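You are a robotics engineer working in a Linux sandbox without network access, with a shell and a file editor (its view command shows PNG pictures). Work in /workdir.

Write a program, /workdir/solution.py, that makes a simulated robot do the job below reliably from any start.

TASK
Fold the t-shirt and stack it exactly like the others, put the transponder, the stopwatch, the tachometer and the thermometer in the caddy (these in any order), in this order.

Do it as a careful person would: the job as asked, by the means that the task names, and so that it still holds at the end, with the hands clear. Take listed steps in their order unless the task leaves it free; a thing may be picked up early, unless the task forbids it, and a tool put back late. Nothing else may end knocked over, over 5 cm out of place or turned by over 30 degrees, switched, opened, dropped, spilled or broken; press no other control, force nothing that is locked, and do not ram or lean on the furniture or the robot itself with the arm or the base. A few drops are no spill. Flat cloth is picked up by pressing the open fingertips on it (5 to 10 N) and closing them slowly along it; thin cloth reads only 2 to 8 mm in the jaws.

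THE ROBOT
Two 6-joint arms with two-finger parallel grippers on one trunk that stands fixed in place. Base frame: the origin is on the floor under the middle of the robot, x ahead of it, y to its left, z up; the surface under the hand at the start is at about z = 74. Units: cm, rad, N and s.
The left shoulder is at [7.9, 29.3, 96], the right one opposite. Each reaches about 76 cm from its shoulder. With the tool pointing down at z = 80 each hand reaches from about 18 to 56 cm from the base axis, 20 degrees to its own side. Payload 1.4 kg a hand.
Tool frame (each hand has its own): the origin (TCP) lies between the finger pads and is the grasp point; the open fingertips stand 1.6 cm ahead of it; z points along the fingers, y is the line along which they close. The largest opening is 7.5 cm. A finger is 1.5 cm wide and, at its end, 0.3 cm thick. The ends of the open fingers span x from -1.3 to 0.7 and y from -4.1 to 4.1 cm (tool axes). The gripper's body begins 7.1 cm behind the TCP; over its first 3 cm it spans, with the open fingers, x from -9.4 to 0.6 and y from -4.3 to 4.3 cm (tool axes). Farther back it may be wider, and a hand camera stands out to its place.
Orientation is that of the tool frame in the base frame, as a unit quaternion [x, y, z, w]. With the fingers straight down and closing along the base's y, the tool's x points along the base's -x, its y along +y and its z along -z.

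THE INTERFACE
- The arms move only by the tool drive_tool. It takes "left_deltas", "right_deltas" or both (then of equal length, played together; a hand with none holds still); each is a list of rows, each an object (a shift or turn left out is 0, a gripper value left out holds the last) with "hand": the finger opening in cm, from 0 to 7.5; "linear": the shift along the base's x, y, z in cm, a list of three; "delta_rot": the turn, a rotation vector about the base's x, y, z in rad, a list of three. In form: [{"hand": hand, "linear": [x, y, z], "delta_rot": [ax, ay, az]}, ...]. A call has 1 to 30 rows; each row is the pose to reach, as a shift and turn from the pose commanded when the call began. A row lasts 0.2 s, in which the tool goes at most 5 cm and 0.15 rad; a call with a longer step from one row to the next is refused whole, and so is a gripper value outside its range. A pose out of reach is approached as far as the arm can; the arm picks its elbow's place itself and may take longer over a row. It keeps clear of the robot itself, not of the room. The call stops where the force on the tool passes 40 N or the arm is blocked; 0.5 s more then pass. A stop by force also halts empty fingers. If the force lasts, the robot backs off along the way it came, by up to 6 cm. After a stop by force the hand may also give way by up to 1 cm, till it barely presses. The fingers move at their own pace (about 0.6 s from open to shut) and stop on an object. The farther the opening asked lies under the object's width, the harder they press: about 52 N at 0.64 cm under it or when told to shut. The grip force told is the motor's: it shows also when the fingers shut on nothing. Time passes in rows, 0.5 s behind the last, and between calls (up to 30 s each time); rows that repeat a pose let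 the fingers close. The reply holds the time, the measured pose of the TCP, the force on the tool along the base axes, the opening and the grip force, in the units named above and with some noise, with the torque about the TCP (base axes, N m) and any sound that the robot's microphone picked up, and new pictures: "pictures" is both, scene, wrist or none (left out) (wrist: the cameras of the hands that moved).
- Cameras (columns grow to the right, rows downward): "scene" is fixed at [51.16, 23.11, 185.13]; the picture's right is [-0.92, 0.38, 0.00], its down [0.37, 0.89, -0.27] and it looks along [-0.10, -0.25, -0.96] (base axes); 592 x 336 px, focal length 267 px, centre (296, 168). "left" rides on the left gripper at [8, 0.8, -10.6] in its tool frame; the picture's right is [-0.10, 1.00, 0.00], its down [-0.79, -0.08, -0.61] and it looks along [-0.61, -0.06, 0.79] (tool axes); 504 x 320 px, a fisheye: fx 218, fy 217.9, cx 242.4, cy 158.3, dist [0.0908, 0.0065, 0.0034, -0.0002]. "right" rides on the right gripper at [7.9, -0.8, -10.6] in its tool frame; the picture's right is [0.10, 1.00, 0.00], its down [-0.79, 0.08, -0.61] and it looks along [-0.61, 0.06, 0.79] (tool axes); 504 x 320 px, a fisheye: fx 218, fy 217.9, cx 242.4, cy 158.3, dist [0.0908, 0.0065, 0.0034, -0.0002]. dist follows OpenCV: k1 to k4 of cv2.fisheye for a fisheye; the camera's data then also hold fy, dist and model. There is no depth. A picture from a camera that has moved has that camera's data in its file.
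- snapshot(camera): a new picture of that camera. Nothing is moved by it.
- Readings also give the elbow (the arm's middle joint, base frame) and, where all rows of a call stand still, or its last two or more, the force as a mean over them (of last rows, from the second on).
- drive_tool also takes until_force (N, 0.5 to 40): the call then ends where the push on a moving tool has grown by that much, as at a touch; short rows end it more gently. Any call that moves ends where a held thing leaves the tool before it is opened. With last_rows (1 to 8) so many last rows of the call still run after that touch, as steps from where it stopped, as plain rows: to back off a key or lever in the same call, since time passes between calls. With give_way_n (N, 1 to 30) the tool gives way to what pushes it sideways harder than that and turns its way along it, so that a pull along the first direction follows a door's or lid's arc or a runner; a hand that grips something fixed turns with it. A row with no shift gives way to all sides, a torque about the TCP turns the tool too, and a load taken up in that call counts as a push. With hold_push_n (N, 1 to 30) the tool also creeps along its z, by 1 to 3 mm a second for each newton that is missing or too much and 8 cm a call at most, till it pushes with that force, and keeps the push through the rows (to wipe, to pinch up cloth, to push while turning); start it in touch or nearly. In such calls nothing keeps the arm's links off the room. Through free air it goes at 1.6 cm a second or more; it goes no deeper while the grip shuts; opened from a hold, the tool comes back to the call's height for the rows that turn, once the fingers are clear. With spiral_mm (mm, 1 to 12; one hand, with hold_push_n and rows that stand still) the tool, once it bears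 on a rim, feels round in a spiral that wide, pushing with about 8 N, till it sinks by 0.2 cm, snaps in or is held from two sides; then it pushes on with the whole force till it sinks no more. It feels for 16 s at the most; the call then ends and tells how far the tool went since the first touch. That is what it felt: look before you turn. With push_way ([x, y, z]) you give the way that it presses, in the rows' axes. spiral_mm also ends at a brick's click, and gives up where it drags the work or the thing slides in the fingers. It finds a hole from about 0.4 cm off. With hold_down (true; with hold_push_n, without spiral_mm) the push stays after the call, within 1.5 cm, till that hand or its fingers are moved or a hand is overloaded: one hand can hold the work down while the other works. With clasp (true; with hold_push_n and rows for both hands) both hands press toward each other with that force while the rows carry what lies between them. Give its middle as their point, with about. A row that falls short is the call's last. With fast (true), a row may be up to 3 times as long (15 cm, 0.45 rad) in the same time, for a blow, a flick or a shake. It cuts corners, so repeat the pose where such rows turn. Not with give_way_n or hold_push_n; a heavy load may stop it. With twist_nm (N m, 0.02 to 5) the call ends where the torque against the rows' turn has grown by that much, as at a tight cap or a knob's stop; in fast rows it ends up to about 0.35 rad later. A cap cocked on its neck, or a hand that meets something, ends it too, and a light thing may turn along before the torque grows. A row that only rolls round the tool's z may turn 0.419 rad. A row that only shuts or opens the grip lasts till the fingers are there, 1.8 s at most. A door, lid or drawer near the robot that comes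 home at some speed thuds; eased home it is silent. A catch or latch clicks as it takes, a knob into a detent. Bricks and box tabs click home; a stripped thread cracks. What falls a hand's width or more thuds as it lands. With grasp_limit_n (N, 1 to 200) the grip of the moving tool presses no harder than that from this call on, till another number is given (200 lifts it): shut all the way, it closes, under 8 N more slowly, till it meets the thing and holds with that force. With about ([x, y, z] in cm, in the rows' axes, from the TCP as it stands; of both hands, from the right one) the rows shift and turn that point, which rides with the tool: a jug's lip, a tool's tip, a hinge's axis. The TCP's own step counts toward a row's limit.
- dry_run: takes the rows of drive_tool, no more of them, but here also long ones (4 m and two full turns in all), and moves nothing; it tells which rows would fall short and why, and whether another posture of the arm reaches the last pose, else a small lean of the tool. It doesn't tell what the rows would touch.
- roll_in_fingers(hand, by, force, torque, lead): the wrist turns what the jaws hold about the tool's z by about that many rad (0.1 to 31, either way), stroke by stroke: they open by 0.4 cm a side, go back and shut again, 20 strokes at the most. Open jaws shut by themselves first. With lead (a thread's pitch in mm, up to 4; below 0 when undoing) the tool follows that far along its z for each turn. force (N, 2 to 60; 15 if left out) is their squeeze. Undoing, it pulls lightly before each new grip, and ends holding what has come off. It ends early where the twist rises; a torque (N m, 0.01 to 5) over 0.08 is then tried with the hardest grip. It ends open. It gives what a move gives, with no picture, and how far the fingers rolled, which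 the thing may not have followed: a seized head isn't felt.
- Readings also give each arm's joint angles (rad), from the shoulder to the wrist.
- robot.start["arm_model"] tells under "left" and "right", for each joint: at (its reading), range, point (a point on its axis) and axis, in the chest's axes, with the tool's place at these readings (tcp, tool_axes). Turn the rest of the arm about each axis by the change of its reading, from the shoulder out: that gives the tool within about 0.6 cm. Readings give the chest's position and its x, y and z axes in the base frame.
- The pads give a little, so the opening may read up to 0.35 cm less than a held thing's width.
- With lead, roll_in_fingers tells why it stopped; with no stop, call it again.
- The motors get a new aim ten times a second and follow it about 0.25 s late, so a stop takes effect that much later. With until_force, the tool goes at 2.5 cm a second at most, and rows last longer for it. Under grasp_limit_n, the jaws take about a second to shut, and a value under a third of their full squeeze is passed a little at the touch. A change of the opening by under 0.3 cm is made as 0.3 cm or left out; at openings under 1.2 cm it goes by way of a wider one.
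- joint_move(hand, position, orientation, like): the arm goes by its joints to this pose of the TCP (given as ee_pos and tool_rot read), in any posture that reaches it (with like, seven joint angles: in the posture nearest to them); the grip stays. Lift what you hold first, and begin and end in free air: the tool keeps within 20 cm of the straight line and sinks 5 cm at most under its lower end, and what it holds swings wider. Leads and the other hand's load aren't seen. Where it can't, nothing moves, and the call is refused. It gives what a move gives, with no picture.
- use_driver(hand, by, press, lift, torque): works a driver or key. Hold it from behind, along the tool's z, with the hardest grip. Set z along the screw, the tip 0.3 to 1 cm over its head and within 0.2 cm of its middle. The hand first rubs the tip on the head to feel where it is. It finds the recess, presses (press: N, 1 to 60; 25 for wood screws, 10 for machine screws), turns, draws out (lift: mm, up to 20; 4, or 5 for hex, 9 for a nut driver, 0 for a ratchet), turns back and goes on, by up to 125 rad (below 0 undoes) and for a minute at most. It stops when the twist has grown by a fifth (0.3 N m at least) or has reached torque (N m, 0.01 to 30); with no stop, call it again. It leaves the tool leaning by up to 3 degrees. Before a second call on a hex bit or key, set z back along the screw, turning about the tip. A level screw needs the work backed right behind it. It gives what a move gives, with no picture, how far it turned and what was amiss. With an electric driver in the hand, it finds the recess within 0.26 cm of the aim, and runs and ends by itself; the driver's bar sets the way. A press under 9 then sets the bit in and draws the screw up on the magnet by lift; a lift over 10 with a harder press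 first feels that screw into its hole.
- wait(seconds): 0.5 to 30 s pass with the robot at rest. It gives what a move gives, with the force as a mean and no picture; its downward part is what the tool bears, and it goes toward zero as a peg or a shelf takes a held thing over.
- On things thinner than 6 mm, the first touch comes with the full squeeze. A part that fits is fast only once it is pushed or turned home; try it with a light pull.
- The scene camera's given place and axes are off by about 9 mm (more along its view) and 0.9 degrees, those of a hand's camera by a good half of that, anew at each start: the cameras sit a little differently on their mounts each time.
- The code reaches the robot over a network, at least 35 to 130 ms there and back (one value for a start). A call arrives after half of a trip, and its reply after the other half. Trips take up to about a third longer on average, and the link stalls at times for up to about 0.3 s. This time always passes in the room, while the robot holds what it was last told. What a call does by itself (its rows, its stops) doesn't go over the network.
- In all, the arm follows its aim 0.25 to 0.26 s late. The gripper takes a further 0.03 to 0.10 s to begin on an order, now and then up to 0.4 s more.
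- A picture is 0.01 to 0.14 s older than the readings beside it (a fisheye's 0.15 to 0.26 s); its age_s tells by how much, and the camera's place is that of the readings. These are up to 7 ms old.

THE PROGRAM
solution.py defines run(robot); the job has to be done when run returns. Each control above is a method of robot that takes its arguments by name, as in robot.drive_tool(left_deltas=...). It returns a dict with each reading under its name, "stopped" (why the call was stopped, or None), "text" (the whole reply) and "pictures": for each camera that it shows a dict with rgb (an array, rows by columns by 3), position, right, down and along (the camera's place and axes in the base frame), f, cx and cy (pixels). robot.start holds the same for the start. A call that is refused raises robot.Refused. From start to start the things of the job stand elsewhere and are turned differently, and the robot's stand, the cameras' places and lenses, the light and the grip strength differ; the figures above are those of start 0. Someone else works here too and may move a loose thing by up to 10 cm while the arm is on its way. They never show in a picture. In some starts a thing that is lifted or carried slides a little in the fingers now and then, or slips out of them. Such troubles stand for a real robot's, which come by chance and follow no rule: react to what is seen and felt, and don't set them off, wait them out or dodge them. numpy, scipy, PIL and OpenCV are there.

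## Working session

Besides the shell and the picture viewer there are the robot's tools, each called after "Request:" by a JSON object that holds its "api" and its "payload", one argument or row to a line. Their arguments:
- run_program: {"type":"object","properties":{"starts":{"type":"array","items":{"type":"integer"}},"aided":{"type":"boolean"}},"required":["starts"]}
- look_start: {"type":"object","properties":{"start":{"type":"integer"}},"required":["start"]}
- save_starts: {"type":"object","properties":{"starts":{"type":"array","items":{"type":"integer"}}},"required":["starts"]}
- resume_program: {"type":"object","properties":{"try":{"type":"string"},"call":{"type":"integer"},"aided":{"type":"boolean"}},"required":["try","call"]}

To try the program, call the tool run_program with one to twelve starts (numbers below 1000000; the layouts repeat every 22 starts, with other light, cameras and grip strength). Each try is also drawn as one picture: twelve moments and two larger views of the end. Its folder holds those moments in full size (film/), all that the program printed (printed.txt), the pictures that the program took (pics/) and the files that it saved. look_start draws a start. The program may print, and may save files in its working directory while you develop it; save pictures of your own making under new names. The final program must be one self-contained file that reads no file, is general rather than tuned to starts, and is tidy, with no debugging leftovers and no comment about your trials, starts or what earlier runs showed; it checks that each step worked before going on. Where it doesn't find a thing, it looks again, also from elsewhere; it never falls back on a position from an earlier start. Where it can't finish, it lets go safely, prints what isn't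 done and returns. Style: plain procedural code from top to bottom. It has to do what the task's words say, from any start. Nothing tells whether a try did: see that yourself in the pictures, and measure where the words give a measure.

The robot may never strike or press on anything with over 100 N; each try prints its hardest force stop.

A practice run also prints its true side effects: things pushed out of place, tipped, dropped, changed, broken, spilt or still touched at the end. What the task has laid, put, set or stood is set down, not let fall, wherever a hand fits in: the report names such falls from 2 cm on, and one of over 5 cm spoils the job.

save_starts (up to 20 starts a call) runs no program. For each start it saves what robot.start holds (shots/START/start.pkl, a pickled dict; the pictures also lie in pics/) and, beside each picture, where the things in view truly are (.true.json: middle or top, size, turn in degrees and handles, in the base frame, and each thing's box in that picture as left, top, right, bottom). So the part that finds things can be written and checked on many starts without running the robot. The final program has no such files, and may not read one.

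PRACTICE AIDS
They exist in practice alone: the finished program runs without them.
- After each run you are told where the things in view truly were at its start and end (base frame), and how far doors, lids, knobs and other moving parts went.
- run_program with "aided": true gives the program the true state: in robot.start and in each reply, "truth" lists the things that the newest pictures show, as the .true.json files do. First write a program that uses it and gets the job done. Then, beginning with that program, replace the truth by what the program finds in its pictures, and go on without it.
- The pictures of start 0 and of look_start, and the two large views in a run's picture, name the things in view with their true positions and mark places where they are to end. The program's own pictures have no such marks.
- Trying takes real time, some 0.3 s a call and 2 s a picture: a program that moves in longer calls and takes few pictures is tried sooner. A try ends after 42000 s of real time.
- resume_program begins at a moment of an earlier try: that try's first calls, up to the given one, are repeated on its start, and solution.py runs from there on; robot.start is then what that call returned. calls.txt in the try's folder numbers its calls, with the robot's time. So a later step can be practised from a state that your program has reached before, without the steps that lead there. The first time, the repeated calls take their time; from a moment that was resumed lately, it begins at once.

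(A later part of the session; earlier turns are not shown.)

```bash
cd /workdir; cat src/f_room.py src/g_pinch.py
```

```text
# ---------------------------------------------------------------- surveying the table

PILE_HALF, PILE_TOP = np.array([11.4, 10.3]), TABLE + 4.1
CADDY_HALF, CADDY_TOP = np.array([8.0, 8.0]), TABLE + 3.5
BASKET_TOP = TABLE + 8.5
ROBOT_PLATE = (4.0, 0.0, 0.0, 13.5, 43.0, 89.0)
CORNERS = np.array([[1, -1], [1, 1], [-1, 1], [-1, -1]])


class GivenUp(Exception):
    """A part of the job cannot be done."""


def at_height(point, z):
    return np.array([point[0], point[1], z], float)


def footprint(picture, name, top):
    """The cells on which something of this colour and height stands."""
    views = [plan_view(picture, z) for z in (TABLE + 0.6, top - 0.4)]
    if name == "dark":
        masks = [(rgb.max(2) < 72) & (rgb.max(2) > 0) & (np.ptp(rgb, axis=2) < 30) for rgb in views]
    else:
        masks = [colour_mask(rgb, name) for rgb in views]
    return np.logical_and(*(ndimage.binary_fill_holes(morph(mask, cv2.MORPH_CLOSE, 2)) for mask in masks))


def fit_rectangle(mask, half, centre):
    """The frame of a rectangle near centre whose sides lie on the mask's edge, and the share of them that do."""
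    model, edge = rim(CORNERS * half), rim(outline_of(mask))
    frame, weight = max((refined(model, edge, [*centre[:2], angle], (4, 3, 2, 1.5, 1, 1)) for angle in (0, 0.5, -0.5)),
                        key=lambda fit: fit[1].sum() - abs(fit[0][2]))
    return frame, weight.mean()


def find_pile(picture, near):
    for patch in patches(morph(footprint(picture, "cloth", PILE_TOP), cv2.MORPH_OPEN, 6), 250 / CELL ** 2):
        if value_at(patch, near):
            frame, share = fit_rectangle(patch, PILE_HALF, near)
            if share > 0.45:
                return (*frame, *PILE_HALF, PILE_TOP)
    return None


def find_caddy(picture):
    dark = footprint(picture, "dark", CADDY_TOP) & (PLAN[..., 0] > 18)
    fits = [fit_rectangle(morph(patch, cv2.MORPH_DILATE, 8) & dark, CADDY_HALF, PLAN[patch].mean(0))
            for patch in patches(morph(dark, cv2.MORPH_OPEN, 18), 120 / CELL ** 2)]
    frame, share = max(fits, key=lambda fit: fit[1], default=(None, 0))
    return (*frame, *CADDY_HALF, CADDY_TOP) if share > 0.55 else None


def box_round(points, top):
    centre, size, degrees = cv2.minAreaRect(np.asarray(points, np.float32))
    return (*centre, np.radians(degrees), size[0] / 2, size[1] / 2, top)


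def overview(rig):
    """Draws both hands in before the chest, where they hide neither the pile nor the caddy."""
    withdraw(rig, {s: pose_at(s, [21, 14 * SIGN[s], 103], -0.5 * SIGN[s]) for s in SIDES}, {s: 0 for s in SIDES})


def find_marks(pictures, fixes):
    """Outlines of the instruments and the pile's print, each from the first picture that shows it whole."""
    marks = {}
    for picture, name in itertools.product(pictures, MARK_HEIGHT):
        if name not in marks:
            outline = find_mark(corrected(picture, fixes[picture.get("side", "scene")]), name)
            if outline is not None:
                marks[name] = outline
    return marks


def survey(rig):
    """Calibrates the cameras against each other and finds the pile, the caddy and all that is in the way."""
    overview(rig)
    pictures = [raw_picture(rig, "scene"), rig["robot"].start["pictures"]["scene"]]
    places = {name: mark_place(name, outline) for name, outline in find_marks(pictures, rig["fixes"]).items()}
    instruments = [place for name, place in places.items() if name != "print"]
    targets = {"left": np.mean(instruments, 0) if instruments else ARM_BASE["left"] + [45, 0, 0],
               "right": places.get("print", ARM_BASE["right"] + [20, 0, 0])}
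    views = {"left": ((-16, -4, 26, 0), (-1, -4, 13, 0), (-6, -8, 14, 0.6), (-18, -2, 24, 0.25)),
             "right": ((1, 0, 29, 0), (1, 3, 16, 0), (4, 5, 20, -1.2), (13, 22, 25, 1.1))}
    for i in range(4):
        drive(rig, *free_way(rig, {s: pose_at(s, at_height(targets[s], TABLE) + views[s][i][:3], views[s][i][3])
                                   for s in SIDES}))
        pictures += [raw_picture(rig, s) for s in SIDES]
    places = {name: mark_place(name, outline) for name, outline in find_marks(pictures, rig["fixes"]).items()}
    if "print" not in places:
        raise GivenUp("the pile of folded shirts was not found")
    rig["fixes"] = calibrate(pictures, places)
    for name, outline in find_marks(pictures, rig["fixes"]).items():
        if name != "print":
            rig["boxes"][name] = box_round(outline, TABLE + 2)
    for picture in (corrected(p, rig["fixes"][p.get("side", "scene")]) for p in pictures):
        if "pile" not in rig["boxes"] and (box := find_pile(picture, places["print"] + [5.3, 0, 0])):
            rig["boxes"]["pile"] = box
        if "caddy" not in rig["boxes"] and (box := find_caddy(picture)):
            rig["boxes"]["caddy"] = box
        if "basket" not in rig["boxes"]:
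            for patch in patches(morph(footprint(picture, "basket", BASKET_TOP), cv2.MORPH_OPEN, 6), 2500)[:1]:
                rig["boxes"]["basket"] = box_round(PLAN[morph(patch, cv2.MORPH_DILATE, 7)], BASKET_TOP + 2)
    if not {"pile", "caddy"} <= set(rig["boxes"]):
        raise GivenUp("the pile or the caddy was not found")
    outermost = max(placed(np.array(box), CORNERS * box[3:5])[:, 1].max()
                    for name, box in rig["boxes"].items() if name not in ("plate", "bound"))
    rig["boxes"]["bound"] = (50, max(outermost, rig["boxes"]["caddy"][1] + 17) + 20, 0, 60, 20, 200)
    rig["middle"] = (rig["boxes"]["pile"][1] + PILE_HALF[1] + rig["boxes"]["caddy"][1] - CADDY_HALF[1]) / 2
    note_survey(rig)


def parked(rig, side):
    beside = rig["boxes"]["caddy"][1] + 4 if side == "left" else rig["boxes"]["pile"][1] - 2
    return pose_at(side, [22, beside, 101], 0)


def shirt_mask(rig, picture, height=0.5):
    """The cells that the loose shirt covers, and those of them that show its white print."""
    rgb, pile = plan_view(picture, TABLE + height), np.array(rig["boxes"]["pile"])
    cloth = colour_mask(rgb, "cloth") & (PLAN[..., 1] > pile[1])
    for z in (TABLE, PILE_TOP):
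        corners = [at_height(corner, z) for corner in placed(pile, CORNERS * (PILE_HALF + 1))]
        cloth &= ~covered(on_level(picture, project(picture, corners), TABLE + height))
    found = patches(morph(cloth, cv2.MORPH_OPEN, 2), 60 / CELL ** 2)
    if not found:
        return None, None
    mask = ndimage.binary_fill_holes(found[0])
    return mask, mask & ~cloth & (rgb.min(2) > 100)


def look_at_shirt(rig, height=0.5):
    """Parks the hands and looks at the loose shirt from above, or else with the hands' cameras."""
    withdraw(rig, {s: parked(rig, s) for s in SIDES})
    for camera in ("scene",) + SIDES:
        picture = take_picture(rig, camera)
        pile = find_pile(picture, np.array(rig["boxes"]["pile"]))
        if pile and np.linalg.norm(np.subtract(pile, rig["boxes"]["pile"])[:2]) > 2.5:
            note("PILE MOVED", pile)
        mask, white = shirt_mask(rig, picture, height)
        if mask is not None:
            note("LOOK", brief())
            return mask, white
    raise GivenUp("the shirt was not found")


# ---------------------------------------------------------------- pinching cloth

CLOTH_IN_JAWS = 0.08
NEAREST_X = 20.5
# Kinds of pinch: how far inside the edge one finger presses, the opening, how much lower the other is, and the force.
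SHEET = {"bite": 2.8, "gap": 5.2, "dip": 0.3, "force": 6}
HEAP = {"bite": 3.2, "gap": 5.8, "dip": 0.4, "force": 6}
LAYERS = {"bite": 3.8, "gap": 6.5, "dip": 0.9, "force": 7}
PACKET = {"bite": 3.8, "gap": 6.8, "dip": 1.6, "force": 7}


def table_gaps(rig, points):
    """How far points of the table are from the things that stand on it."""
    boxes = [box for name, box in rig["boxes"].items() if name != "plate"]
    return box_gaps(boxes, np.insert(np.asarray(points)[:, :2], 2, TABLE - 9, axis=1))


def edge_spot(rig, mask, target, kind, inward=None):
    """The point a bite inside the cloth's free edge where that is nearest to target, and the way inward there."""
    outline = outline_of(mask)
    crowding = np.maximum(2.2 - table_gaps(rig, outline), 0) + np.maximum(NEAREST_X - 1.5 - outline[:, 0], 0)
    point = outline[(np.linalg.norm(outline - target[:2], axis=1) + 9 * crowding).argmin()]
    way = unit(PLAN[mask & (np.linalg.norm(PLAN - point, axis=2) < 5)].mean(0) - point)
    return clear_spot(rig, point + kind["bite"] * way, angle_of(way) if inward is None else inward, kind)


def clear_spot(rig, point, inward, kind):
    """The spot with its way inward turned till the outer finger comes down clear of other things."""
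    point, angles = at_height(point, TOUCH_LEVEL), inward + 0.2 * np.arange(-7, 8)
    outer = np.array([point - kind["gap"] * level(angle) for angle in angles])
    crowding = np.maximum(2.2 - table_gaps(rig, outer), 0) + np.maximum(NEAREST_X - 3 - outer[:, 0], 0)
    return point, angles[(np.abs(angles - inward) + 2 * crowding).argmin()]


def held(point, yaw, travel=0.0, lead=0.0):
    """A wish for fingertips at the point, with the hand leaning ahead of them along the direction of travel."""
    return np.asarray(point, float), tool_axes(yaw, lead, travel + np.pi)


def plan_pinch(rig, spots, kind, turns=None, square=1.0):
    """Axes for pinching each hand's spot that leave its wrist room for the turn to come, and their cost."""
    def wishes(side):
        (point, inward), spin = spots[side], turns[side] if turns else 0
        for roll in wrapped(inward + np.array([0.5, -0.5]) * np.pi - bearing(side, point)):
            wish = held(point - 1.5 * level(inward), roll + bearing(side, point), inward,
                        -kind["dip"] / kind["gap"])
            yield wish, (max(abs(roll) - 1.7, 0) ** 2 + 0.5 * max(abs(roll + spin) - 1.7, 0) ** 2 + 0.03 * roll ** 2
                         + failed_before(rig, (point, wish[1])))

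    best = (None, np.inf)
    for choice in sorted(itertools.product(*map(wishes, spots)), key=lambda choice: sum(c[1] for c in choice)):
        strain = sum(c[1] for c in choice)
        if strain + 0.15 < best[1]:
            poses, cost = arranged(rig, {s: c[0] for s, c in zip(spots, choice)}, even=7, square=square)
            best = min(best, ({s: poses[s][1] for s in spots}, strain + cost), key=lambda plan: plan[1])
    return best


def holding(rig):
    return [s for s in SIDES if s in rig["shut on cloth"] and opening(rig, s) > CLOTH_IN_JAWS]


def let_go(rig, ways):
    """Opens the fingers, strokes the edge that they held along each hand's way, and takes them up."""
    rig["shut on cloth"] -= set(ways)
    ends = {}
    for s, way in ways.items():
        tip = true_tip(rig, s)
        end = np.maximum(tip + way + 2 * UP, [min(tip[0], NEAREST_X), -np.inf, 0])
        ends[s] = end + max(3.5 - box_gaps(rig["boxes"].values(), [end])[0], 0) * UP
    path = [{s: (ends[s], rig["aim"][s][1]) for s in ways},
            {s: (np.maximum(ends[s] + 8 * UP, [NEAREST_X + 1, -np.inf, 0]), rig["aim"][s][1]) for s in ways}]
    drive(rig, stage(hands={s: 3.5 for s in ways}), *way_through(rig, path, (2.2, 4.5)))


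def pinch(rig, spots, plan, kind):
    """Presses one fingertip on each spot and draws the other toward it from outside. True if all hands hold cloth."""
    def at(height, width, force=0.0):
        poses = {}
        for s in sides:
            (point, inward), closing = spots[s], plan[s][:, 1] * np.sign(plan[s][:, 1] @ level(spots[s][1]))
            point = (point + deeper * level(inward) - closing * [1, 1, 0] * width / 2
                     + (height + abs(closing[2]) * width / 2) * UP)
            poses[s] = aimed(rig, s, within_reach(s, *tip_pose(point, plan[s])), force)
        return poses, {s: width for s in sides}

    note("PINCH", {s: (spots[s][0][:2], round(spots[s][1], 2), plan[s][:, 2].round(2).tolist(), round(yaw_of(plan[s]), 2)) for s in spots})
    sides, gap, deeper = list(spots), kind["gap"], 0
    approach = free_way(rig, *at(11, gap))
    for deeper in (0, 1.3):
        force = kind["force"] + 1.5 * deeper
        if not (drive(rig, *approach, stage(*at(3, gap), step=2.1), stage(*at(0, gap), step=1.1),
                      stage(*at(0, gap, force), step=2))
                and all(true_tip(rig, s)[2] < spots[s][0][2] + 2.3 + kind["dip"] / 2 for s in sides)
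                and drive(rig, *[stage(*at(0, width, force)) for width in np.linspace(gap, 0, int(gap / 1.2) + 1)[1:]],
                          stage(hands={s: 0 for s in sides}))):
            break
        rig["shut on cloth"] |= set(sides)
        sides, approach = [s for s in spots if s not in holding(rig)], []
        if not sides:
            return True
    rig["failed grips"] += [(spots[s][0], plan[s]) for s in sides]
    let_go(rig, {s: -3 * level(spots[s][1]) for s in spots})
    return False


def put_down(rig):
    """After a slip or a stop: lowers into the free space whatever the hands still hold up, and lets go."""
    sides = [s for s in holding(rig) if true_tip(rig, s)[2] > TABLE + 12]
    if len(sides) == 1:
        let_go(rig, {OTHER[sides[0]]: 0})
        drive(rig, stage({OTHER[sides[0]]: parked(rig, OTHER[sides[0]])}))
    if sides:
        across = {s: rig["middle"] + 10 * SIGN[s] * (len(sides) - 1) for s in sides}
        glide(rig, [{s: held([x, across[s], z], bearing(s, [x, across[s]])) for s in sides}
                    for x, z in ((52, max(true_tip(rig, sides[0])[2], TABLE + 30)), (32, TABLE + 5))], 4.8)
    let_go(rig, dict.fromkeys(sides or SIDES, 0))
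```

```bash
cd /workdir; cat src/h_spread.py src/z_run.py src/var.py src/dbg.py
```

```text
# ---------------------------------------------------------------- spreading the shirt

HANG_Z = 135.0
CHEST_X = 44.5
# Where the flat shirt is gripped, and an outside point that lies nearest to that place.
HEM_GRIP = np.array([[13.9, 2.0], [23.0, -7.0]])
SLEEVE_GRIP = np.array([[21.0, 36.2], [25.0, 42.5]])
CUFF_GRIP = np.array([[22.5, 35.2], [26.5, 41.5]])


def watch_pose(rig, side):
    return pose_at(side, [33, rig["middle"] + 23 * SIGN[side], 98], -0.7 * SIGN[side], 0.9)


def hanging_length(picture, top):
    """How far the cloth in a hand's picture hangs down below the point top."""
    mask = morph(colour_mask(cv2.blur(balanced(picture), (3, 3)), "cloth"), cv2.MORPH_OPEN, 1)
    eye, forward, lengths = picture["position"], unit((top - picture["position"]) * [1, 1, 0]), [25]
    for patch in patches(mask, 60):
        d = rays(picture, pixels_of(patch))
        points = eye + d * ((top - eye) @ forward / np.maximum(d @ forward, 0.01))[:, None]
        if np.median(np.linalg.norm(points[:, :2] - top[:2], axis=1)) < 11:
            lengths.append(top[2] - points[:, 2].min())
    return min(max(lengths), 54)


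def corners_of(rig, mask):
    """Places where the cloth's edge juts out, and how sharply; far ones count more, as they hung free when it was laid."""
    outline, corners = outline_of(mask), []
    fullness = cv2.filter2D(mask.astype(np.float32), -1, disc(5 / CELL) / disc(5 / CELL).sum())
    score = (0.004 * np.minimum(outline[:, 0], 62) - np.maximum(value_at(fullness, outline), 0.25)
             + 0.01 * np.minimum(np.linalg.norm(outline - PLAN[mask].mean(0), axis=1), 14)
             - 0.1 * np.maximum(4 - table_gaps(rig, outline), 0))
    for point, _ in rig["failed grips"][-6:]:
        score[np.linalg.norm(outline - point[:2], axis=1) < 6] -= 0.15
    for _ in range(6):
        corners.append((outline[score.argmax()], score.max()))
        score[np.linalg.norm(outline - corners[-1][0], axis=1) < 7] -= 1
    return corners


def pick_up_corner(rig, mask):
    """One hand takes a corner of the heap. Gives that hand, or None."""
    for corner, _ in corners_of(rig, mask):
        spot = edge_spot(rig, mask, corner, HEAP)
        plans = {s: plan_pinch(rig, {s: spot}, HEAP) for s in SIDES}
        side = min(SIDES, key=lambda s: plans[s][1])
        if plans[side][1] < 2:
            break
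    return side if pinch(rig, {side: spot}, plans[side][0], HEAP) else None


def take_far_end(rig, holder):
    """The holder hangs the shirt up and trails its end over the table, where the other hand takes it.

    Gives the length of cloth between the hands, or None."""
    taker = OTHER[holder]
    top, away = np.array([47, rig["middle"] + 7 * SIGN[taker], HANG_Z]), np.array([0, SIGN[holder], 0])
    rising = at_height((rig["aim"][holder][0] * 2 + top) / 3, max(rig["aim"][holder][0][2], TABLE + 26))
    drive(rig, stage({holder: pose_at(holder, rising), taker: parked(rig, taker)}),
          stage({holder: pose_at(holder, top), taker: watch_pose(rig, taker)}, {taker: 7}, hold=2))
    if holding(rig) != [holder]:
        return None
    length = hanging_length(take_picture(rig, taker), fingertip(measured(rig, holder)))
    note("LENGTH", round(length, 1), brief())
    end = at_height(top + 30 * away, TABLE + max(length - 19, 8))
    drive(rig, stage({holder: pose_at(holder, at_height(top + away, TABLE + length + 2))}),
          stage({holder: pose_at(holder, end, -0.8 * SIGN[holder])}, step=4))
    mask = shirt_mask(rig, take_picture(rig, "scene"))[0]
    if mask is None or holding(rig) != [holder]:
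        return None
    spots = {taker: edge_spot(rig, mask, end - 200 * away, HEAP)}
    return length - 2.5 if pinch(rig, spots, plan_pinch(rig, spots, HEAP)[0], HEAP) else None


def lay_out(ends, drops, travel, yaws, final_yaws):
    """The path on which the hanging shirt is trailed onto the table, till the fingertips are at their ends."""
    path, spare = [], min(15, 53 - max(drops.values()))
    for share, back, up, lead in ((1, 12, spare, 0), (1, 9, spare - 4, 0), (1, 2.5, 1, 0), (0.5, 0.5, 0, 0.2),
                                  (0, 5, 5.5, 0.45), (0, 0, 2.2, 0.6)):
        path.append({})
        for s in SIDES:
            point = at_height(ends[s], TABLE + share * drops[s] + up) - (share * drops[s] + back) * level(travel)
            point[0] = np.clip(point[0], NEAREST_X, 67 + back / 3)
            path[-1][s] = held(point, yaws[s] if share else final_yaws[s], travel, lead)
    return path


def open_up(rig, holder):
    """From a hold in one hand: takes the shirt by two far ends, pulls it open and lays it down."""
    for last in (False, False, True):
        span = take_far_end(rig, holder)
        if span is None:
            return put_down(rig)
        taker = OTHER[holder]
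        lifted = {taker: held([47, rig["middle"] + (span - 25) * SIGN[taker], TABLE + 32], -SIGN[taker]),
                  holder: held([47, rig["middle"] + 21 * SIGN[holder], TABLE + 32], -SIGN[holder])}
        if span > 43 or last:
            break
        glide(rig, [lifted], 4.8)
        let_go(rig, {holder: [0, 6 * SIGN[holder], 0]})
        holder = taker
    yaws = {s: -1.2 * SIGN[s] for s in SIDES}
    paths = [lay_out({s: [27, rig["middle"] + SIGN[s] * width / 2] for s in SIDES}, dict.fromkeys(SIDES, 24),
                     np.pi, yaws, yaws) for width in (span, min(span, 43))]
    if glide(rig, [lifted] + paths[0][1:4] + paths[1][4:], 4.4):
        return let_go(rig, dict.fromkeys(SIDES, 5 * level(np.pi)))
    return put_down(rig)


def awkwardness(rig, frame):
    """How badly a flat shirt lies that lies sideways: too close to other things, askew, too near or too far."""
    crowding = np.maximum(2 - table_gaps(rig, placed(frame, SHIRT_RIM[0][::3])), 0)
    stretch = np.linalg.norm(placed(frame, [CUFF_GRIP[0] * [-1, 1], [6, 3]]) - ARM_BASE["right"][:2], axis=1)
    return ((crowding ** 2).sum() / 4 + 40 * np.sin(frame[2]) ** 2 + (np.maximum(stretch - 67, 0) ** 3).sum() / 2
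            + max(abs(placed(frame, [0, 36])[0] - CHEST_X) - 1.5, 0) ** 2)


def best_place(rig, facing):
    """The frame, about this angle, in which the flat shirt lies best."""
    frames = [np.append([CHEST_X, rig["middle"] + y] - placed([0, 0, angle], [0, 36]) * [1, 0.65], angle)
              for y in np.arange(-9, 9.1, 0.75) for angle in facing + np.arange(-0.24, 0.25, 0.06)]
    return min(frames, key=lambda frame: awkwardness(rig, frame))


def relay(rig, options):
    """Takes the shirt at two spots, hangs it up and lays it down again, in the best of these ways. True if it did.

    A way is its cost, each hand's spot, end and length of hanging cloth, the direction of travel, and if it turns over."""
    best = (np.inf,)
    for cost, spots, ends, *rest in sorted(options, key=lambda option: option[0])[:8]:
        twist = wrapped(angle_of(ends["left"] - ends["right"]) - angle_of(spots["left"][0] - spots["right"][0]))
        crossing = sum(max(-SIGN[s] * bearing(s, spots[s][0]) - 1.05, 0) for s in SIDES)
        cost += 0.2 * twist ** 2 + 9 * max(abs(twist) - 2.1, 0) + 4 * crossing
        if cost < min(best[0], 9):
            plan, strain = plan_pinch(rig, spots, SHEET, dict.fromkeys(SIDES, twist))
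            note("SIDE option", round(cost, 2), "twist", round(twist, 2), "travel", round(rest[1], 2), "plan", round(strain, 2))
            if strain < 3.5 and cost + strain < best[0]:
                best = (cost + strain, plan, twist, spots, ends, *rest)
    if len(best) == 1:
        return False
    _, plan, twist, spots, ends, drops, travel, over = best
    line = ends["left"] - ends["right"]
    excess = np.clip(np.linalg.norm(line) - np.linalg.norm(spots["left"][0] - spots["right"][0]) - 1, 0, 3) + 0.7
    ends = {s: ends[s] - SIGN[s] * excess / 2 * unit(line) for s in SIDES}
    note("RELAY", ends, {s: round(d, 1) for s, d in drops.items()}, over)
    if pinch(rig, spots, plan, SHEET):
        slack = {s: (yaw_of(plan[s]) + twist - travel) % np.pi - np.pi / 2 for s in SIDES}
        yaws = {s: yaw_of(plan[s]) + twist - slack[s] for s in SIDES}
        path = lay_out(ends, drops, travel, yaws, {s: yaws[s] + slack[s] * (1 - 2 * over) for s in SIDES})
        start, top = (np.mean([points[s][0] for s in SIDES], 0) for points in (spots, path[0]))
        lift = []
        for share, height in ((0.02, 0.15), (0.3, 0.5), (0.75, 0.95)):
            arms = {s: (1 - height) * turn(share * twist * UP) @ (spots[s][0] - start)
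                    + height * turn((share - 1) * twist * UP) @ (path[0][s][0] - top) for s in SIDES}
            lift.append({s: held(start + [share, share, height] * (top - start) + arms[s],
                                 yaw_of(plan[s]) + share * (twist - slack[s])) for s in SIDES})
        if glide(rig, lift + path, (4, 4.8, 4.8, 3, 3.5, 4.4, 4.4, 4, 2)):
            let_go(rig, dict.fromkeys(SIDES, 5.5 * level(travel)))
        else:
            put_down(rig)
        rig["last held"] = ([] if over else rig["last held"]) + 2 * list(ends.values())
    return True


def grip_on(rig, mask, frame, grip, side):
    """The spot for a grip on one side of the shirt, its place on the flat shirt, and the doubt that it lies cleanly."""
    place, target = grip * [side, 1]
    part = np.linalg.norm(SHIRT_RIM[0] - place, axis=1) < 12
    local, weight = refined([a[part] for a in SHIRT_RIM], rim(outline_of(mask)), frame, (3, 2, 1.5, 1, 1))
    spot = edge_spot(rig, mask, placed(local if weight.mean() > 0.7 else frame, target), SHEET)
    clean = weight.mean() - 0.04 * np.linalg.norm(spot[0][:2] - placed(frame, place))
    return (spot, place + np.clip(seen_from(local if clean > 0.68 else frame, spot[0]) - place, -5, 5),
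            np.clip((0.8 - clean) / 0.25, 0, 4))


def lay_by_edge(rig, mask, frame, face_up):
    """Takes two neighbouring corners of the shirt and lays it nearer to lying face down with its collar to the right."""
    def add(cost, left, right, goal, mirror, drop):
        grips = dict(zip(SIDES, (left, right)))
        places = {s: grips[s][1] * [mirror, 1] for s in SIDES}
        options.append((cost, {s: grips[s][0] for s in SIDES}, {s: placed(goal, places[s]) for s in SIDES},
                        {s: drop(*places[s]) for s in SIDES}, np.pi + wrapped(4 * goal[2]) / 4, mirror < 0))

    hems, sleeves = ({side: grip_on(rig, mask, frame, grip, side) for side in (1, -1)} for grip in (HEM_GRIP, SLEEVE_GRIP))
    note("CLEAN", {side: (round(hems[side][2], 1), round(sleeves[side][2], 1)) for side in (1, -1)})
    options, lost = [], {side: 2 * max(hems[side][2] - 1.5, 0) for side in (1, -1)}
    for side in (1, -1):
        hem, sleeve, doubt = hems[side], sleeves[side], hems[side][2] + 0.2 * sleeves[side][2]
        again = 0.15 * sum(np.linalg.norm(hem[0][0][:2] - last) < 7 for last in rig["last held"])
        add((1 + 0.4 * doubt if face_up == (side > 0) else min(2 * doubt, 1.6 + 0.4 * doubt)) + lost[side] + again,
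            hem, sleeve, rig["places"][1], side, lambda u, v: 16.5 + abs(u))
        add(max(8 - 1.5 * sleeves[-side][2], 5) + 0.4 * doubt + lost[side] + 2 * again,
            sleeve, hem, rig["places"][0], -side, lambda u, v: 16.5 + abs(u))
        add(4 + 0.4 * (hems[1][2] + hems[-1][2]) + sum(lost.values()) + 2 * max(-np.sin(frame[2]), 0), hems[-side], hem,
            np.array([23.5, rig["middle"] + 3, 0.1 - np.pi / 2]), side, lambda u, v: 45 - v)
        add(3 + 0.5 * (sleeves[1][2] + sleeves[-1][2]) + 2 * max(np.sin(frame[2]), 0), sleeve, sleeves[-side],
            np.array([64, rig["middle"], np.pi / 2]), side, lambda u, v: v)
    return relay(rig, options)


def lay_by_corners(rig, mask):
    """Takes two corners of the half open shirt that may be the ends of one of its sides, and lays it down by them."""
    options = []
    for (a, sharp_a), (b, sharp_b) in itertools.combinations(corners_of(rig, mask), 2):
        spots = dict(zip(SIDES, (edge_spot(rig, mask, point, SHEET) for point in sorted((a, b), key=lambda p: -p[1]))))
        span = np.linalg.norm(spots["left"][0] - spots["right"][0])
        if 24 < span < 42:
            ends = {s: np.array([26, rig["middle"] + SIGN[s] * span / 2]) for s in SIDES}
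            options.append((2 - 10 * (sharp_a + sharp_b) + 0.08 * abs(span - 34), spots, ends,
                            dict.fromkeys(SIDES, 34), np.pi, False))
    return relay(rig, options)


def lies_flat(rig, mask, frame):
    """Whether the body and the shoulders lie spread, and where they can be folded."""
    body = covered(placed(frame, np.column_stack([np.clip(SHIRT[:, 0], -14, 14), SHIRT[:, 1]])))
    whole = covered(placed(frame, SHIRT))
    missing = [area_of(morph(part, cv2.MORPH_ERODE, 1.3 / CELL) & ~mask) for part in (body, whole)]
    note("FLAT missing", missing, "outside", area_of(mask & ~morph(whole, cv2.MORPH_DILATE, 1.5 / CELL)), "awkward", round(awkwardness(rig, frame), 1))
    return (missing[0] < 10 and missing[1] < 70 and area_of(mask & ~morph(whole, cv2.MORPH_DILATE, 1.5 / CELL)) < 25
            and np.cos(frame[2]) < 0 and awkwardness(rig, frame) < awkwardness(rig, rig["places"][1]) + 20
            and max(grip_on(rig, mask, frame, HEM_GRIP, side)[2] for side in (1, -1)) < 0.6)


def spread_shirt(rig):
    """Works on the shirt till it lies flat and face down. Gives its mask and frame."""
    rig["places"], rig["last held"], guessed = [best_place(rig, facing) for facing in (0, np.pi)], [], False
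    note("PLACES", [(p.round(2).tolist(), round(awkwardness(rig, p), 1)) for p in rig["places"]])
    for lays in range(16):
        mask, white = look_at_shirt(rig)
        frame, agreement = match_shirt(mask)
        face_up = area_of(white & (np.linalg.norm(PLAN - placed(frame, PRINT_MIDDLE), axis=2) < 9)) > 8
        note_match(frame, agreement, mask, white, face_up)
        if lays and not face_up and lies_flat(rig, mask, frame):
            return mask, frame
        if (agreement.mean() > 0.3 and area_of(mask) > 920 or area_of(mask) > 1200) and lay_by_edge(rig, mask, frame, face_up):
            continue
        guessed = area_of(mask) > 650 and not guessed and lay_by_corners(rig, mask)
        if not guessed and (holder := pick_up_corner(rig, mask)):
            open_up(rig, holder)
    raise GivenUp("the shirt could not be spread flat")



# ---------------------------------------------------------------- the job


def run(robot):
    robot = spy(robot)
    rig = {"robot": robot, "reply": robot.start, "boxes": {"plate": ROBOT_PLATE, "bound": (0, 300, 0, 1, 1, 0)},
           "shut on cloth": set(), "failed grips": [],
           "fixes": {"scene": np.zeros(6), "left": np.zeros(12), "right": np.zeros(12)}}
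    rig["aim"] = {s: measured(rig, s) for s in SIDES}
    note_rig(rig)
    try:
        survey(rig)
    except GivenUp as reason:
        print("Nothing is done:", reason)
        return
    for step in (make_room, fold_shirt, fill_caddy):
        try:
            step(rig)
        except GivenUp as reason:
            print("Not done:", reason)
    overview(rig)
MODE='full'; REAL_LIMIT=8600
def variant(i):
    global GRIP_HALF,SKEW
    GRIP_HALF,SKEW=((7.2,0.1),(7.9,0.7))[i%2]
    note('VARIANT',i,GRIP_HALF,SKEW)

import builtins, pickle, time, types, traceback, zlib
np.set_printoptions(precision=1, suppress=True, linewidth=170, legacy='1.25')
DBG = dict(t0=time.time(), n=0, truth=None)
def note(*a):
    with open('log.txt', 'a') as f: builtins.print(*a, file=f)
def spy(robot):
    DBG['start'] = robot.start; variant(layout_id(robot) if robot.start.get('truth') else 0)
    def wrap(name):
        def call(**k):
            r = getattr(robot, name)(**k); DBG['calls'] = DBG.get('calls', 0) + 1
            if name == 'dry_run':
                if 'every row' not in r['text']: note('DRY', r['text'][:150])
                return r
            DBG['n'] += 1
            who = '/'.join(f.name for f in traceback.extract_stack()[:-1] if f.filename == spy.__code__.co_filename and f.name not in ('run', 'drive', 'main', 'fold_shirt', 'raw_picture', 'take_picture', '<dictcomp>', '<listcomp>'))
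            extra = [l[:170] for l in r['text'].split('\n') if not l.startswith(('left_', 'right_', 'chest', 't:', 'stops so')) and 'joints allow' not in l]
            line = f"#{DBG['n']} t={r.get('t')} real={time.time()-DBG['t0']:.0f} {who}"
            for s in SIDES:
                if s + '_deltas' in k:
                    line += f" {s[0].upper()}{np.array(r[s+'_ee_pos'])} F{np.array(r[s+'_ft_force']).round().astype(int)} g{r[s+'_finger_gap']}/{r[s+'_finger_force']:.0f}"
            note(line, ' !! ' + str(extra) if extra and name != 'snapshot' else '')
            for x in r.get('truth') or []:
                if 'own_corners' in x and x['name'].startswith('orange') and r['pictures']: DBG['truth'] = x
            save(dict(r, who=who, n=DBG['n'], args=k, call=DBG['calls'], **({'rig': {a: b for a, b in DBG['rig'].items() if a not in ('robot', 'reply')}} if name == 'snapshot' and 'middle' in DBG['rig'] else {}))); DBG['last'] = r
            if r.get('t'): DBG['t'] = r['t']
            if name == 'snapshot' and k['camera'] == 'scene' and time.time() - DBG['t0'] > REAL_LIMIT - 2000 * ('spread' in who or 'open_up' in who) and 'stack' not in who and 'neatly' not in who: raise GivenUp('time')
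            return r
        return call
    def save(r):
        r = dict(r, pictures={c: dict(p, rgb=cv2.imencode('.png', p['rgb'], [cv2.IMWRITE_PNG_COMPRESSION, 1])[1]) for c, p in r['pictures'].items()})
        with open('log.pkl', 'ab') as f: pickle.dump(r, f)
    save(dict(robot.start, who='start', n=0, args={}))
    return types.SimpleNamespace(start=robot.start, Refused=robot.Refused, **{n: wrap(n) for n in ('drive_tool', 'snapshot', 'wait', 'dry_run', 'joint_move')})

LAYOUTS={0: {'transponder': [40.1, 29.0], 'stopwatch': [51.9, 40.1], 'tachometer': [40.3, 39.9], 'thermometer': [63.9, 26.0]}, 1: {'transponder': [51.3, 25.2], 'stopwatch': [44.9, 30.3], 'tachometer': [53.6, 36.7], 'thermometer': [60.6, 24.1]}, 2: {'transponder': [43.2, 30.4], 'stopwatch': [44.0, 40.7], 'tachometer': [52.8, 39.0], 'thermometer': [61.3, 30.1]}, 3: {'transponder': [44.0, 33.5], 'stopwatch': [55.4, 50.1], 'tachometer': [51.2, 43.2], 'thermometer': [59.4, 32.2]}, 4: {'transponder': [64.3, 21.9], 'stopwatch': [55.1, 39.6], 'tachometer': [42.2, 31.2], 'thermometer': [48.8, 25.7]}, 5: {'transponder': [46.2, 33.2], 'stopwatch': [59.9, 41.8], 'tachometer': [47.4, 55.3], 'thermometer': [57.7, 32.3]}, 6: {'transponder': [43.4, 28.9], 'stopwatch': [53.9, 34.3], 'tachometer': [62.2, 32.8], 'thermometer': [51.7, 26.2]}, 7: {'transponder': [41.6, 33.4], 'stopwatch': [50.6, 48.0], 'tachometer': [49.7, 37.9], 'thermometer': [53.9, 29.7]}, 8: {'transponder': [53.3, 21.9], 'stopwatch': [47.3, 41.0], 'tachometer': [47.1, 32.0], 'thermometer': [62.6, 22.6]}, 9: {'transponder': [47.8, 36.0], 'stopwatch': [43.4, 45.5], 'tachometer': [43.8, 53.5], 'thermometer': [61.8, 34.0]}, 10: {'transponder': [43.1, 40.7], 'stopwatch': [44.0, 50.7], 'tachometer': [66.4, 47.5], 'thermometer': [52.1, 35.9]}, 11: {'transponder':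 [51.3, 21.9], 'stopwatch': [69.4, 28.3], 'tachometer': [43.7, 43.1], 'thermometer': [59.5, 22.5]}, 12: {'transponder': [45.9, 30.0], 'stopwatch': [44.7, 37.9], 'tachometer': [66.9, 32.7], 'thermometer': [53.4, 23.9]}, 13: {'transponder': [41.9, 23.9], 'stopwatch': [52.1, 37.2], 'tachometer': [65.7, 27.5], 'thermometer': [48.0, 23.3]}, 14: {'transponder': [56.2, 19.4], 'stopwatch': [47.8, 42.8], 'tachometer': [51.5, 33.6], 'thermometer': [61.8, 23.6]}, 15: {'transponder': [42.2, 29.0], 'stopwatch': [47.4, 44.8], 'tachometer': [57.9, 39.3], 'thermometer': [49.7, 28.8]}, 16: {'transponder': [44.6, 36.3], 'stopwatch': [62.5, 38.0], 'tachometer': [42.8, 50.6], 'thermometer': [52.1, 33.4]}, 17: {'transponder': [47.2, 23.6], 'stopwatch': [52.3, 41.1], 'tachometer': [55.1, 31.9], 'thermometer': [56.5, 19.5]}, 18: {'transponder': [45.7, 36.2], 'stopwatch': [46.4, 50.7], 'tachometer': [63.7, 41.1], 'thermometer': [62.3, 32.1]}, 19: {'transponder': [47.6, 34.7], 'stopwatch': [43.3, 43.0], 'tachometer': [55.9, 48.2], 'thermometer': [58.5, 35.2]}, 20: {'transponder': [44.9, 24.9], 'stopwatch': [68.3, 37.4], 'tachometer': [44.5, 34.4], 'thermometer': [53.0, 24.9]}, 21: {'transponder': [48.0, 25.8], 'stopwatch': [56.1, 42.5], 'tachometer': [50.1, 33.9], 'thermometer': [68.3, 23.1]}}
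def layout_id(robot):
    T={x['name']:x for x in robot.start['truth']}
    return min(LAYOUTS,key=lambda i:np.mean([np.linalg.norm(np.subtract(T[n]['centre'][:2],p)) for n,p in LAYOUTS[i].items() if n in T]))
def brief():
    t=DBG['truth']
    return t and ' '.join(f"{n}{np.array(p)}" for n,p in zip('ABCDN',t['own_corners']+[t['neck']]))+f" top {t['top_z']} open {t['lies_open']}"

def note_survey(rig):
    T={x['name']:x for x in (DBG['start'].get('truth') or [])[::-1]}
    for n,b in rig['boxes'].items():
        t=T.get({'pile':'folded club t-shirt'}.get(n,n))
        if n!='plate': note('BOX',n,np.array(b),t and ('err',np.array(b[:2])-t['centre'][:2],round((np.degrees(b[2])-t['yaw']+45)%90-45,1)))
def note_match(frame,agreement,mask,white,face_up):
    note('MATCH',frame.round(2).tolist(),'agree',round(agreement.mean(),2),'area',area_of(mask),'white',area_of(white),face_up)
def peek(rig):
    for c in ('scene','left','right'): rig['robot'].snapshot(camera=c)
    note('PEEK',brief()); return True
def final_look(rig,neat):
    note('END',neat,brief(),DBG['truth'] and DBG['truth']['corners'],[(x['centre'],x['yaw']) for x in DBG['last'].get('truth') or [] if x['name'].startswith('folded')])
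def note_rig(rig): DBG['rig']=rig
def note_items(rig,names,*a):
    T={x['name']:x for x in DBG['last'].get('truth') or []}
    note('ITEMS',*a,*[f"{n[:3]}{np.array(rig['boxes'][n][:2])}"+(f"e{np.array(rig['boxes'][n][:2])-T[n]['centre'][:2]}a{(np.degrees(rig['boxes'][n][2])-T[n]['yaw']+90*(n=='transponder'))%180-90:.0f}t{T[n]['tilt']}" if n in T else '') for n in sorted(names)+['caddy']*(not a)])
```

```bash
cd /workdir; cat src/i_fold.py
```

```text
# ---------------------------------------------------------------- folding the shirt

HEM_HALF, SHOULDER_HALF = 8.5, 11.0
STRIP_HALF = np.array([[HEM_HALF + 0.4, 0], [10.6, 24], [SHOULDER_HALF, 44.6], NECK_SIDE, [2, 45.6]])
STRIP = np.vstack([STRIP_HALF, STRIP_HALF[::-1] * [-1, 1]])
NEAR, FAR = 1, -1


def fold_over(rig, spots, ends, kind, landing):
    """Pinches the spots and carries them over on arcs to their ends. True if nothing slipped."""
    def mirrored(yaw):
        return -2 * ((yaw - travel) % np.pi - np.pi / 2)

    ways = {s: at_height(ends[s], TOUCH_LEVEL) - spots[s][0] for s in spots}
    travel = angle_of(sum(ways.values()))
    plan, cost = plan_pinch(rig, spots, kind, {s: mirrored(spots[s][1] + np.pi / 2) for s in spots})
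    note("FOLD", {s: w[:2] for s, w in ways.items()}, "cost", round(cost, 2))
    if cost > 5 or not pinch(rig, spots, plan, kind):
        return False
    path = [{s: held(spots[s][0] + (1 - np.cos(np.pi * t)) / 2 * way
                     + (0.41 * np.sin(np.pi * t) * np.linalg.norm(way) + landing * np.sqrt(t)) * UP,
                     yaw_of(plan[s]) + t * mirrored(yaw_of(plan[s])), travel, 0.8 * t) for s, way in ways.items()}
            for t in np.linspace(0, 1, 7)[1:]]
    done = glide(rig, path, (3, 4, 4, 4, 4, 2.5))
    note("LANDED", {s: true_tip(rig, s) - path[-1][s][0] for s in spots})
    let_go(rig, dict.fromkeys(spots, 5.5 * level(travel) - UP))
    return done


def trued(mask, frame, shape):
    """The frame of this shape refitted so that it runs from the middle of the hem to the middle of the neck."""
    model, edge, ends = rim(shape), rim(outline_of(mask)), []
    for v, part in ((0, model[0][:, 1] < 14), (NECK_SIDE[1], model[0][:, 1] > 38)):
        ends.append(placed(refined([a[part] for a in model], edge, frame, (2, 1.5, 1, 1))[0], [0, v]))
    return frame_between(*ends)


def frame_between(foot, neck):
    """The frame of a shirt with its neck there and its middle line through foot."""
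    angle = angle_of(neck - foot) - np.pi / 2
    return np.append(neck - placed([0, 0, angle], [0, NECK_SIDE[1]]), angle)


def fold_side(rig, mask, frame, side):
    """Folds onto the back as much of one side, at the hem and at the sleeve, as still lies outside its crease."""
    travel, spots, ends = frame[2] + np.pi * (side > 0), {}, {}
    (hem, _), place, _ = grip_on(rig, mask, frame, HEM_GRIP, side)
    (sleeve, _), _, _ = grip_on(rig, mask, frame, CUFF_GRIP, side)
    reach = half_width(mask, frame, side)
    if reach[:3].max() > HEM_HALF + 3:
        spots["left"] = clear_spot(rig, hem + 0.5 * level(travel - 0.8 * side), travel, SHEET)
        flap = min(side * place[0], side * seen_from(frame, hem)[0] + 1) - HEM_HALF
        ends["left"] = spots["left"][0] + max(2 * flap - 1.4, 5) * level(travel)
    if reach[3:].max() > SHOULDER_HALF + 2:
        spots["right"] = clear_spot(rig, sleeve, travel + 0.6 * side, SHEET)
        flap = side * seen_from(frame, sleeve)[0] - SHOULDER_HALF
        ends["right"] = sleeve + max(1.8 * flap + 0.6, 4) * level(travel) + level(frame[2] + np.pi / 2)
    return fold_over(rig, spots, ends, SHEET, 1.8 + 0.3 * side)


def half_width(mask, frame, side):
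    """How far the cloth reaches to one side of the frame's middle line, in bands from the hem to the shoulders."""
    u, v = seen_from(frame, outline_of(mask)).T
    return np.array([np.max(side * u[np.abs(v - band) < 3], initial=0) for band in (4, 10, 16, 22, 28, 34, 40)])


def fold_sides(rig, mask, frame):
    """Folds both sides in. Gives the mask of the strip, or None if a side has not come to lie on the back."""
    for side in (FAR, NEAR):
        for attempt in range(4):
            reach = half_width(mask, frame, side)
            note("HALF", side, reach)
            if reach[:3].max() <= HEM_HALF + 3 and reach[3:].max() <= SHOULDER_HALF + 2:
                break
            if attempt == 3:
                return None
            fold_side(rig, mask, frame, side)
            mask = look_at_shirt(rig, 1.5)[0]
    return mask


def fold_hem(rig, mask, frame):
    """Takes the strip by its two corners at the hem and folds it up onto the shoulders."""
    spots, ends = {}, {}
    for s, side in (("right", NEAR), ("left", FAR)):
        points = seen_from(frame, outline_of(mask)) * [side, -1]
        tip = points[points.sum(1).argmax()]
        corner = points[np.linalg.norm(points - tip, axis=1) < 5].max(0)
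        corner -= (corner.sum() - tip.sum()) / 2 + LAYERS["bite"] / np.sqrt(2)
        u, v = side * max(corner[0], 5.5), -corner[1]
        spots[s] = clear_spot(rig, placed(frame, [u, v]), frame[2] + angle_of([-side, 1]), LAYERS)
        ends[s] = placed(frame, [u + 0.4 * side, 45.3 - v])
    return fold_over(rig, spots, ends, LAYERS, 2.8)


def fold_packet(rig, mask, frame):
    """Folds the flat shirt into a packet. Gives its mask and frame, or None if it has not come out right."""
    frame = trued(mask, frame, SHIRT)
    mask = fold_sides(rig, mask, frame)
    if mask is None:
        return None
    frame = trued(mask, frame, STRIP)
    for _ in range(3):
        fold_hem(rig, mask, frame)
        mask = look_at_shirt(rig, 2)[0]
        width, length = np.ptp(np.percentile(seen_from(frame, outline_of(mask)), [4, 96], axis=0), axis=0)
        note("PACKET", round(width, 1), round(length, 1))
        if length < 42:
            break
    return (mask, frame) if 18.5 < width < 25 and 20 < length < 26 else None


# ---------------------------------------------------------------- stacking the shirt

PILE_EDGES = np.array([12.2, 10.75])


def stack_packet(rig, mask, frame):
    """Takes the packet at its crease, lets it hang, and trails it onto the pile with its front up. True if it did."""
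    pile, outline = np.array(rig["boxes"]["pile"]), outline_of(mask)
    u, v = seen_from(frame, outline).T
    frame = frame_between(*placed(frame, [[np.percentile(u[v < v.min() + 9], [4, 96]).mean(), 24], [0, NECK_SIDE[1]]]))
    u, v = seen_from(frame, outline).T
    crease = {s: np.min(v[np.abs(u - GRIP_HALF * SIGN[s]) < 1.5], initial=40) for s in SIDES}
    line = np.mean(list(crease.values()))
    spots = {s: clear_spot(rig, placed(frame, [GRIP_HALF * SIGN[s], crease[s] + PACKET["bite"] * np.cos(SKEW)]),
                           frame[2] + np.pi / 2 + SKEW * SIGN[s], PACKET) for s in SIDES}
    length, twist = np.percentile(v, 98) - line, wrapped(pile[2] + np.pi / 2 - frame[2])
    turns = {s: twist - bearing(s, pile) + bearing(s, spots[s][0]) for s in SIDES}
    plan, cost = plan_pinch(rig, spots, PACKET, turns, 2)
    note("STACK length", round(length, 1), "width", np.percentile(u, [8, 92]), "cost", round(cost, 2), crease)
    if cost > 5 or not (pinch(rig, spots, plan, PACKET) or pinch(rig, spots, plan, PACKET)):
        return False
    across = {s: seen_from(frame, true_tip(rig, s))[0] + 0.3 * SIGN[s] for s in SIDES}
    leans = {s: np.arcsin(plan[s][:, 2] @ level(frame[2])) for s in SIDES}
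    yaws = {s: frame[2] + np.pi * np.round((yaw_of(plan[s]) - frame[2]) / np.pi) for s in SIDES}

    def both(middle, z, share, lying, lead=0.0):
        heading = frame[2] + share * twist
        return {s: (at_height(placed([*middle, heading], [across[s], lying * (crease[s] - line)]),
                              z - (1 - abs(lying)) * (crease[s] - line)),
                    turn(lead * level(heading)) @ tool_axes(yaws[s] + share * twist, leans[s], heading)) for s in SIDES}

    def over_pile(x, height, lying):
        return both(np.maximum(placed(pile, [x, 0]), [19.5, -np.inf]), PILE_TOP + height, 1, lying, 0.6 * lying)

    high, start, end = PILE_TOP + length + 2, PILE_EDGES[0] + 1.7, 1.7 - length / 2
    above = placed(frame, [0, line + 0.45 * length])
    beside = np.array([min(above[0], pile[0] + 8), max(above[1] - 4, pile[1] + 24)])
    carry = [both(placed(frame, [0, line + 4]), TABLE + 8, 0, 0.7, 0.2), both(above, high - 4, 0, 0),
             both((above + beside) / 2, high, 0.4, 0), both(beside, high, 0.8, 0), over_pile(8, length + 2, 0),
             over_pile(start, length + 0.5, 0)]
    lay = [over_pile(start, length - 3, 0), over_pile(start - 7, length - 6.5, -0.2), over_pile(end + 7, 8, -0.7),
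           over_pile(end + 2, 4.5, -1), over_pile(end, 2.2, -1)]
    if not (glide(rig, carry, (3, 3.5, 3.5, 3.5, 3, 2)) and peek(rig) and glide(rig, lay, (1.5, 2, 2.5, 2, 1.2))):
        put_down(rig)
        return False
    note("LANDED", {s: true_tip(rig, s) - lay[-1][s][0] for s in spots}, across)
    peek(rig)
    let_go(rig, {s: 3 * level(pile[2] + angle_of([-1, SIGN[s]])) + UP for s in SIDES})
    return True


def lies_neatly(rig):
    """Whether nothing juts out beyond the pile, and the top shirt shows its print where the others do."""
    pile, pictures, juts = np.array(rig["boxes"]["pile"]), [], []
    for side in (1, -1):
        above = at_height(placed(pile, [-2, side * PILE_EDGES[1]]), PILE_TOP + 23)
        withdraw(rig, {"left": parked(rig, "left"), "right": pose_at("right", above, pile[2], 0.1)}, {"right": 7.5})
        pictures.append(take_picture(rig, "right"))
    for picture, way in zip(pictures + [take_picture(rig, "scene")], np.array([[0, 1], [0, -1], [1, 0]])):
        cloth = colour_mask(plan_view(picture, PILE_TOP), "cloth") & covered(placed(pile, CORNERS * (PILE_EDGES + 7)))
        for patch in patches(morph(cloth, cv2.MORPH_OPEN, 2))[:1]:
            juts.append((seen_from(pile, outline_of(patch)) @ way).max() - PILE_EDGES @ np.abs(way))
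    prints = [find_mark(picture, "print", pile) for picture in pictures]
    note("JUTS", np.array(juts))
    if any(outline is None for outline in prints):
        return False
    eyes = [picture["position"] for picture in pictures]
    lines = [mark_place("print", outline) - eye for outline, eye in zip(prints, eyes)]
    middle = eyes[0] + np.linalg.lstsq(np.column_stack([lines[0], -lines[1]]), eyes[1] - eyes[0])[0][0] * lines[0]
    off = seen_from(pile, middle) + [4.3, 0]
    note("PRINT", off, round(middle[2] - PILE_TOP, 1))
    return max(juts, default=9) < 2 and abs(off[0]) < 3 and abs(off[1]) < 2 and middle[2] > PILE_TOP + 1


def take_off_pile(rig):
    """The right hand lifts the shirt off the pile again, and it is opened on the table. True if it got hold of it."""
    pile = np.array(rig["boxes"]["pile"])
    for place in ([6, -4], [0, 0], [0, 6], [-3, -6], [7, 5]):
        spots = {"right": (at_height(placed(pile, place), PILE_TOP + 0.6), pile[2] + np.pi / 2)}
        if pinch(rig, spots, plan_pinch(rig, spots, SHEET)[0], SHEET):
            drive(rig, stage({"right": pose_at("right", at_height(placed(pile, [6, 3]), PILE_TOP + 44))}, step=4))
            open_up(rig, "right")
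            return True
    return False


def fold_shirt(rig):
    """Folds and stacks the shirt, and begins anew where that has not come out neatly."""
    for attempts_left in range(4, -1, -1):
        packet = fold_packet(rig, *spread_shirt(rig))
        if packet and stack_packet(rig, *packet):
            neat = lies_neatly(rig)
            final_look(rig, neat)
            if neat:
                return
            if attempts_left and not take_off_pile(rig):
                break
    raise GivenUp("the shirt is not neatly folded on the pile")
```

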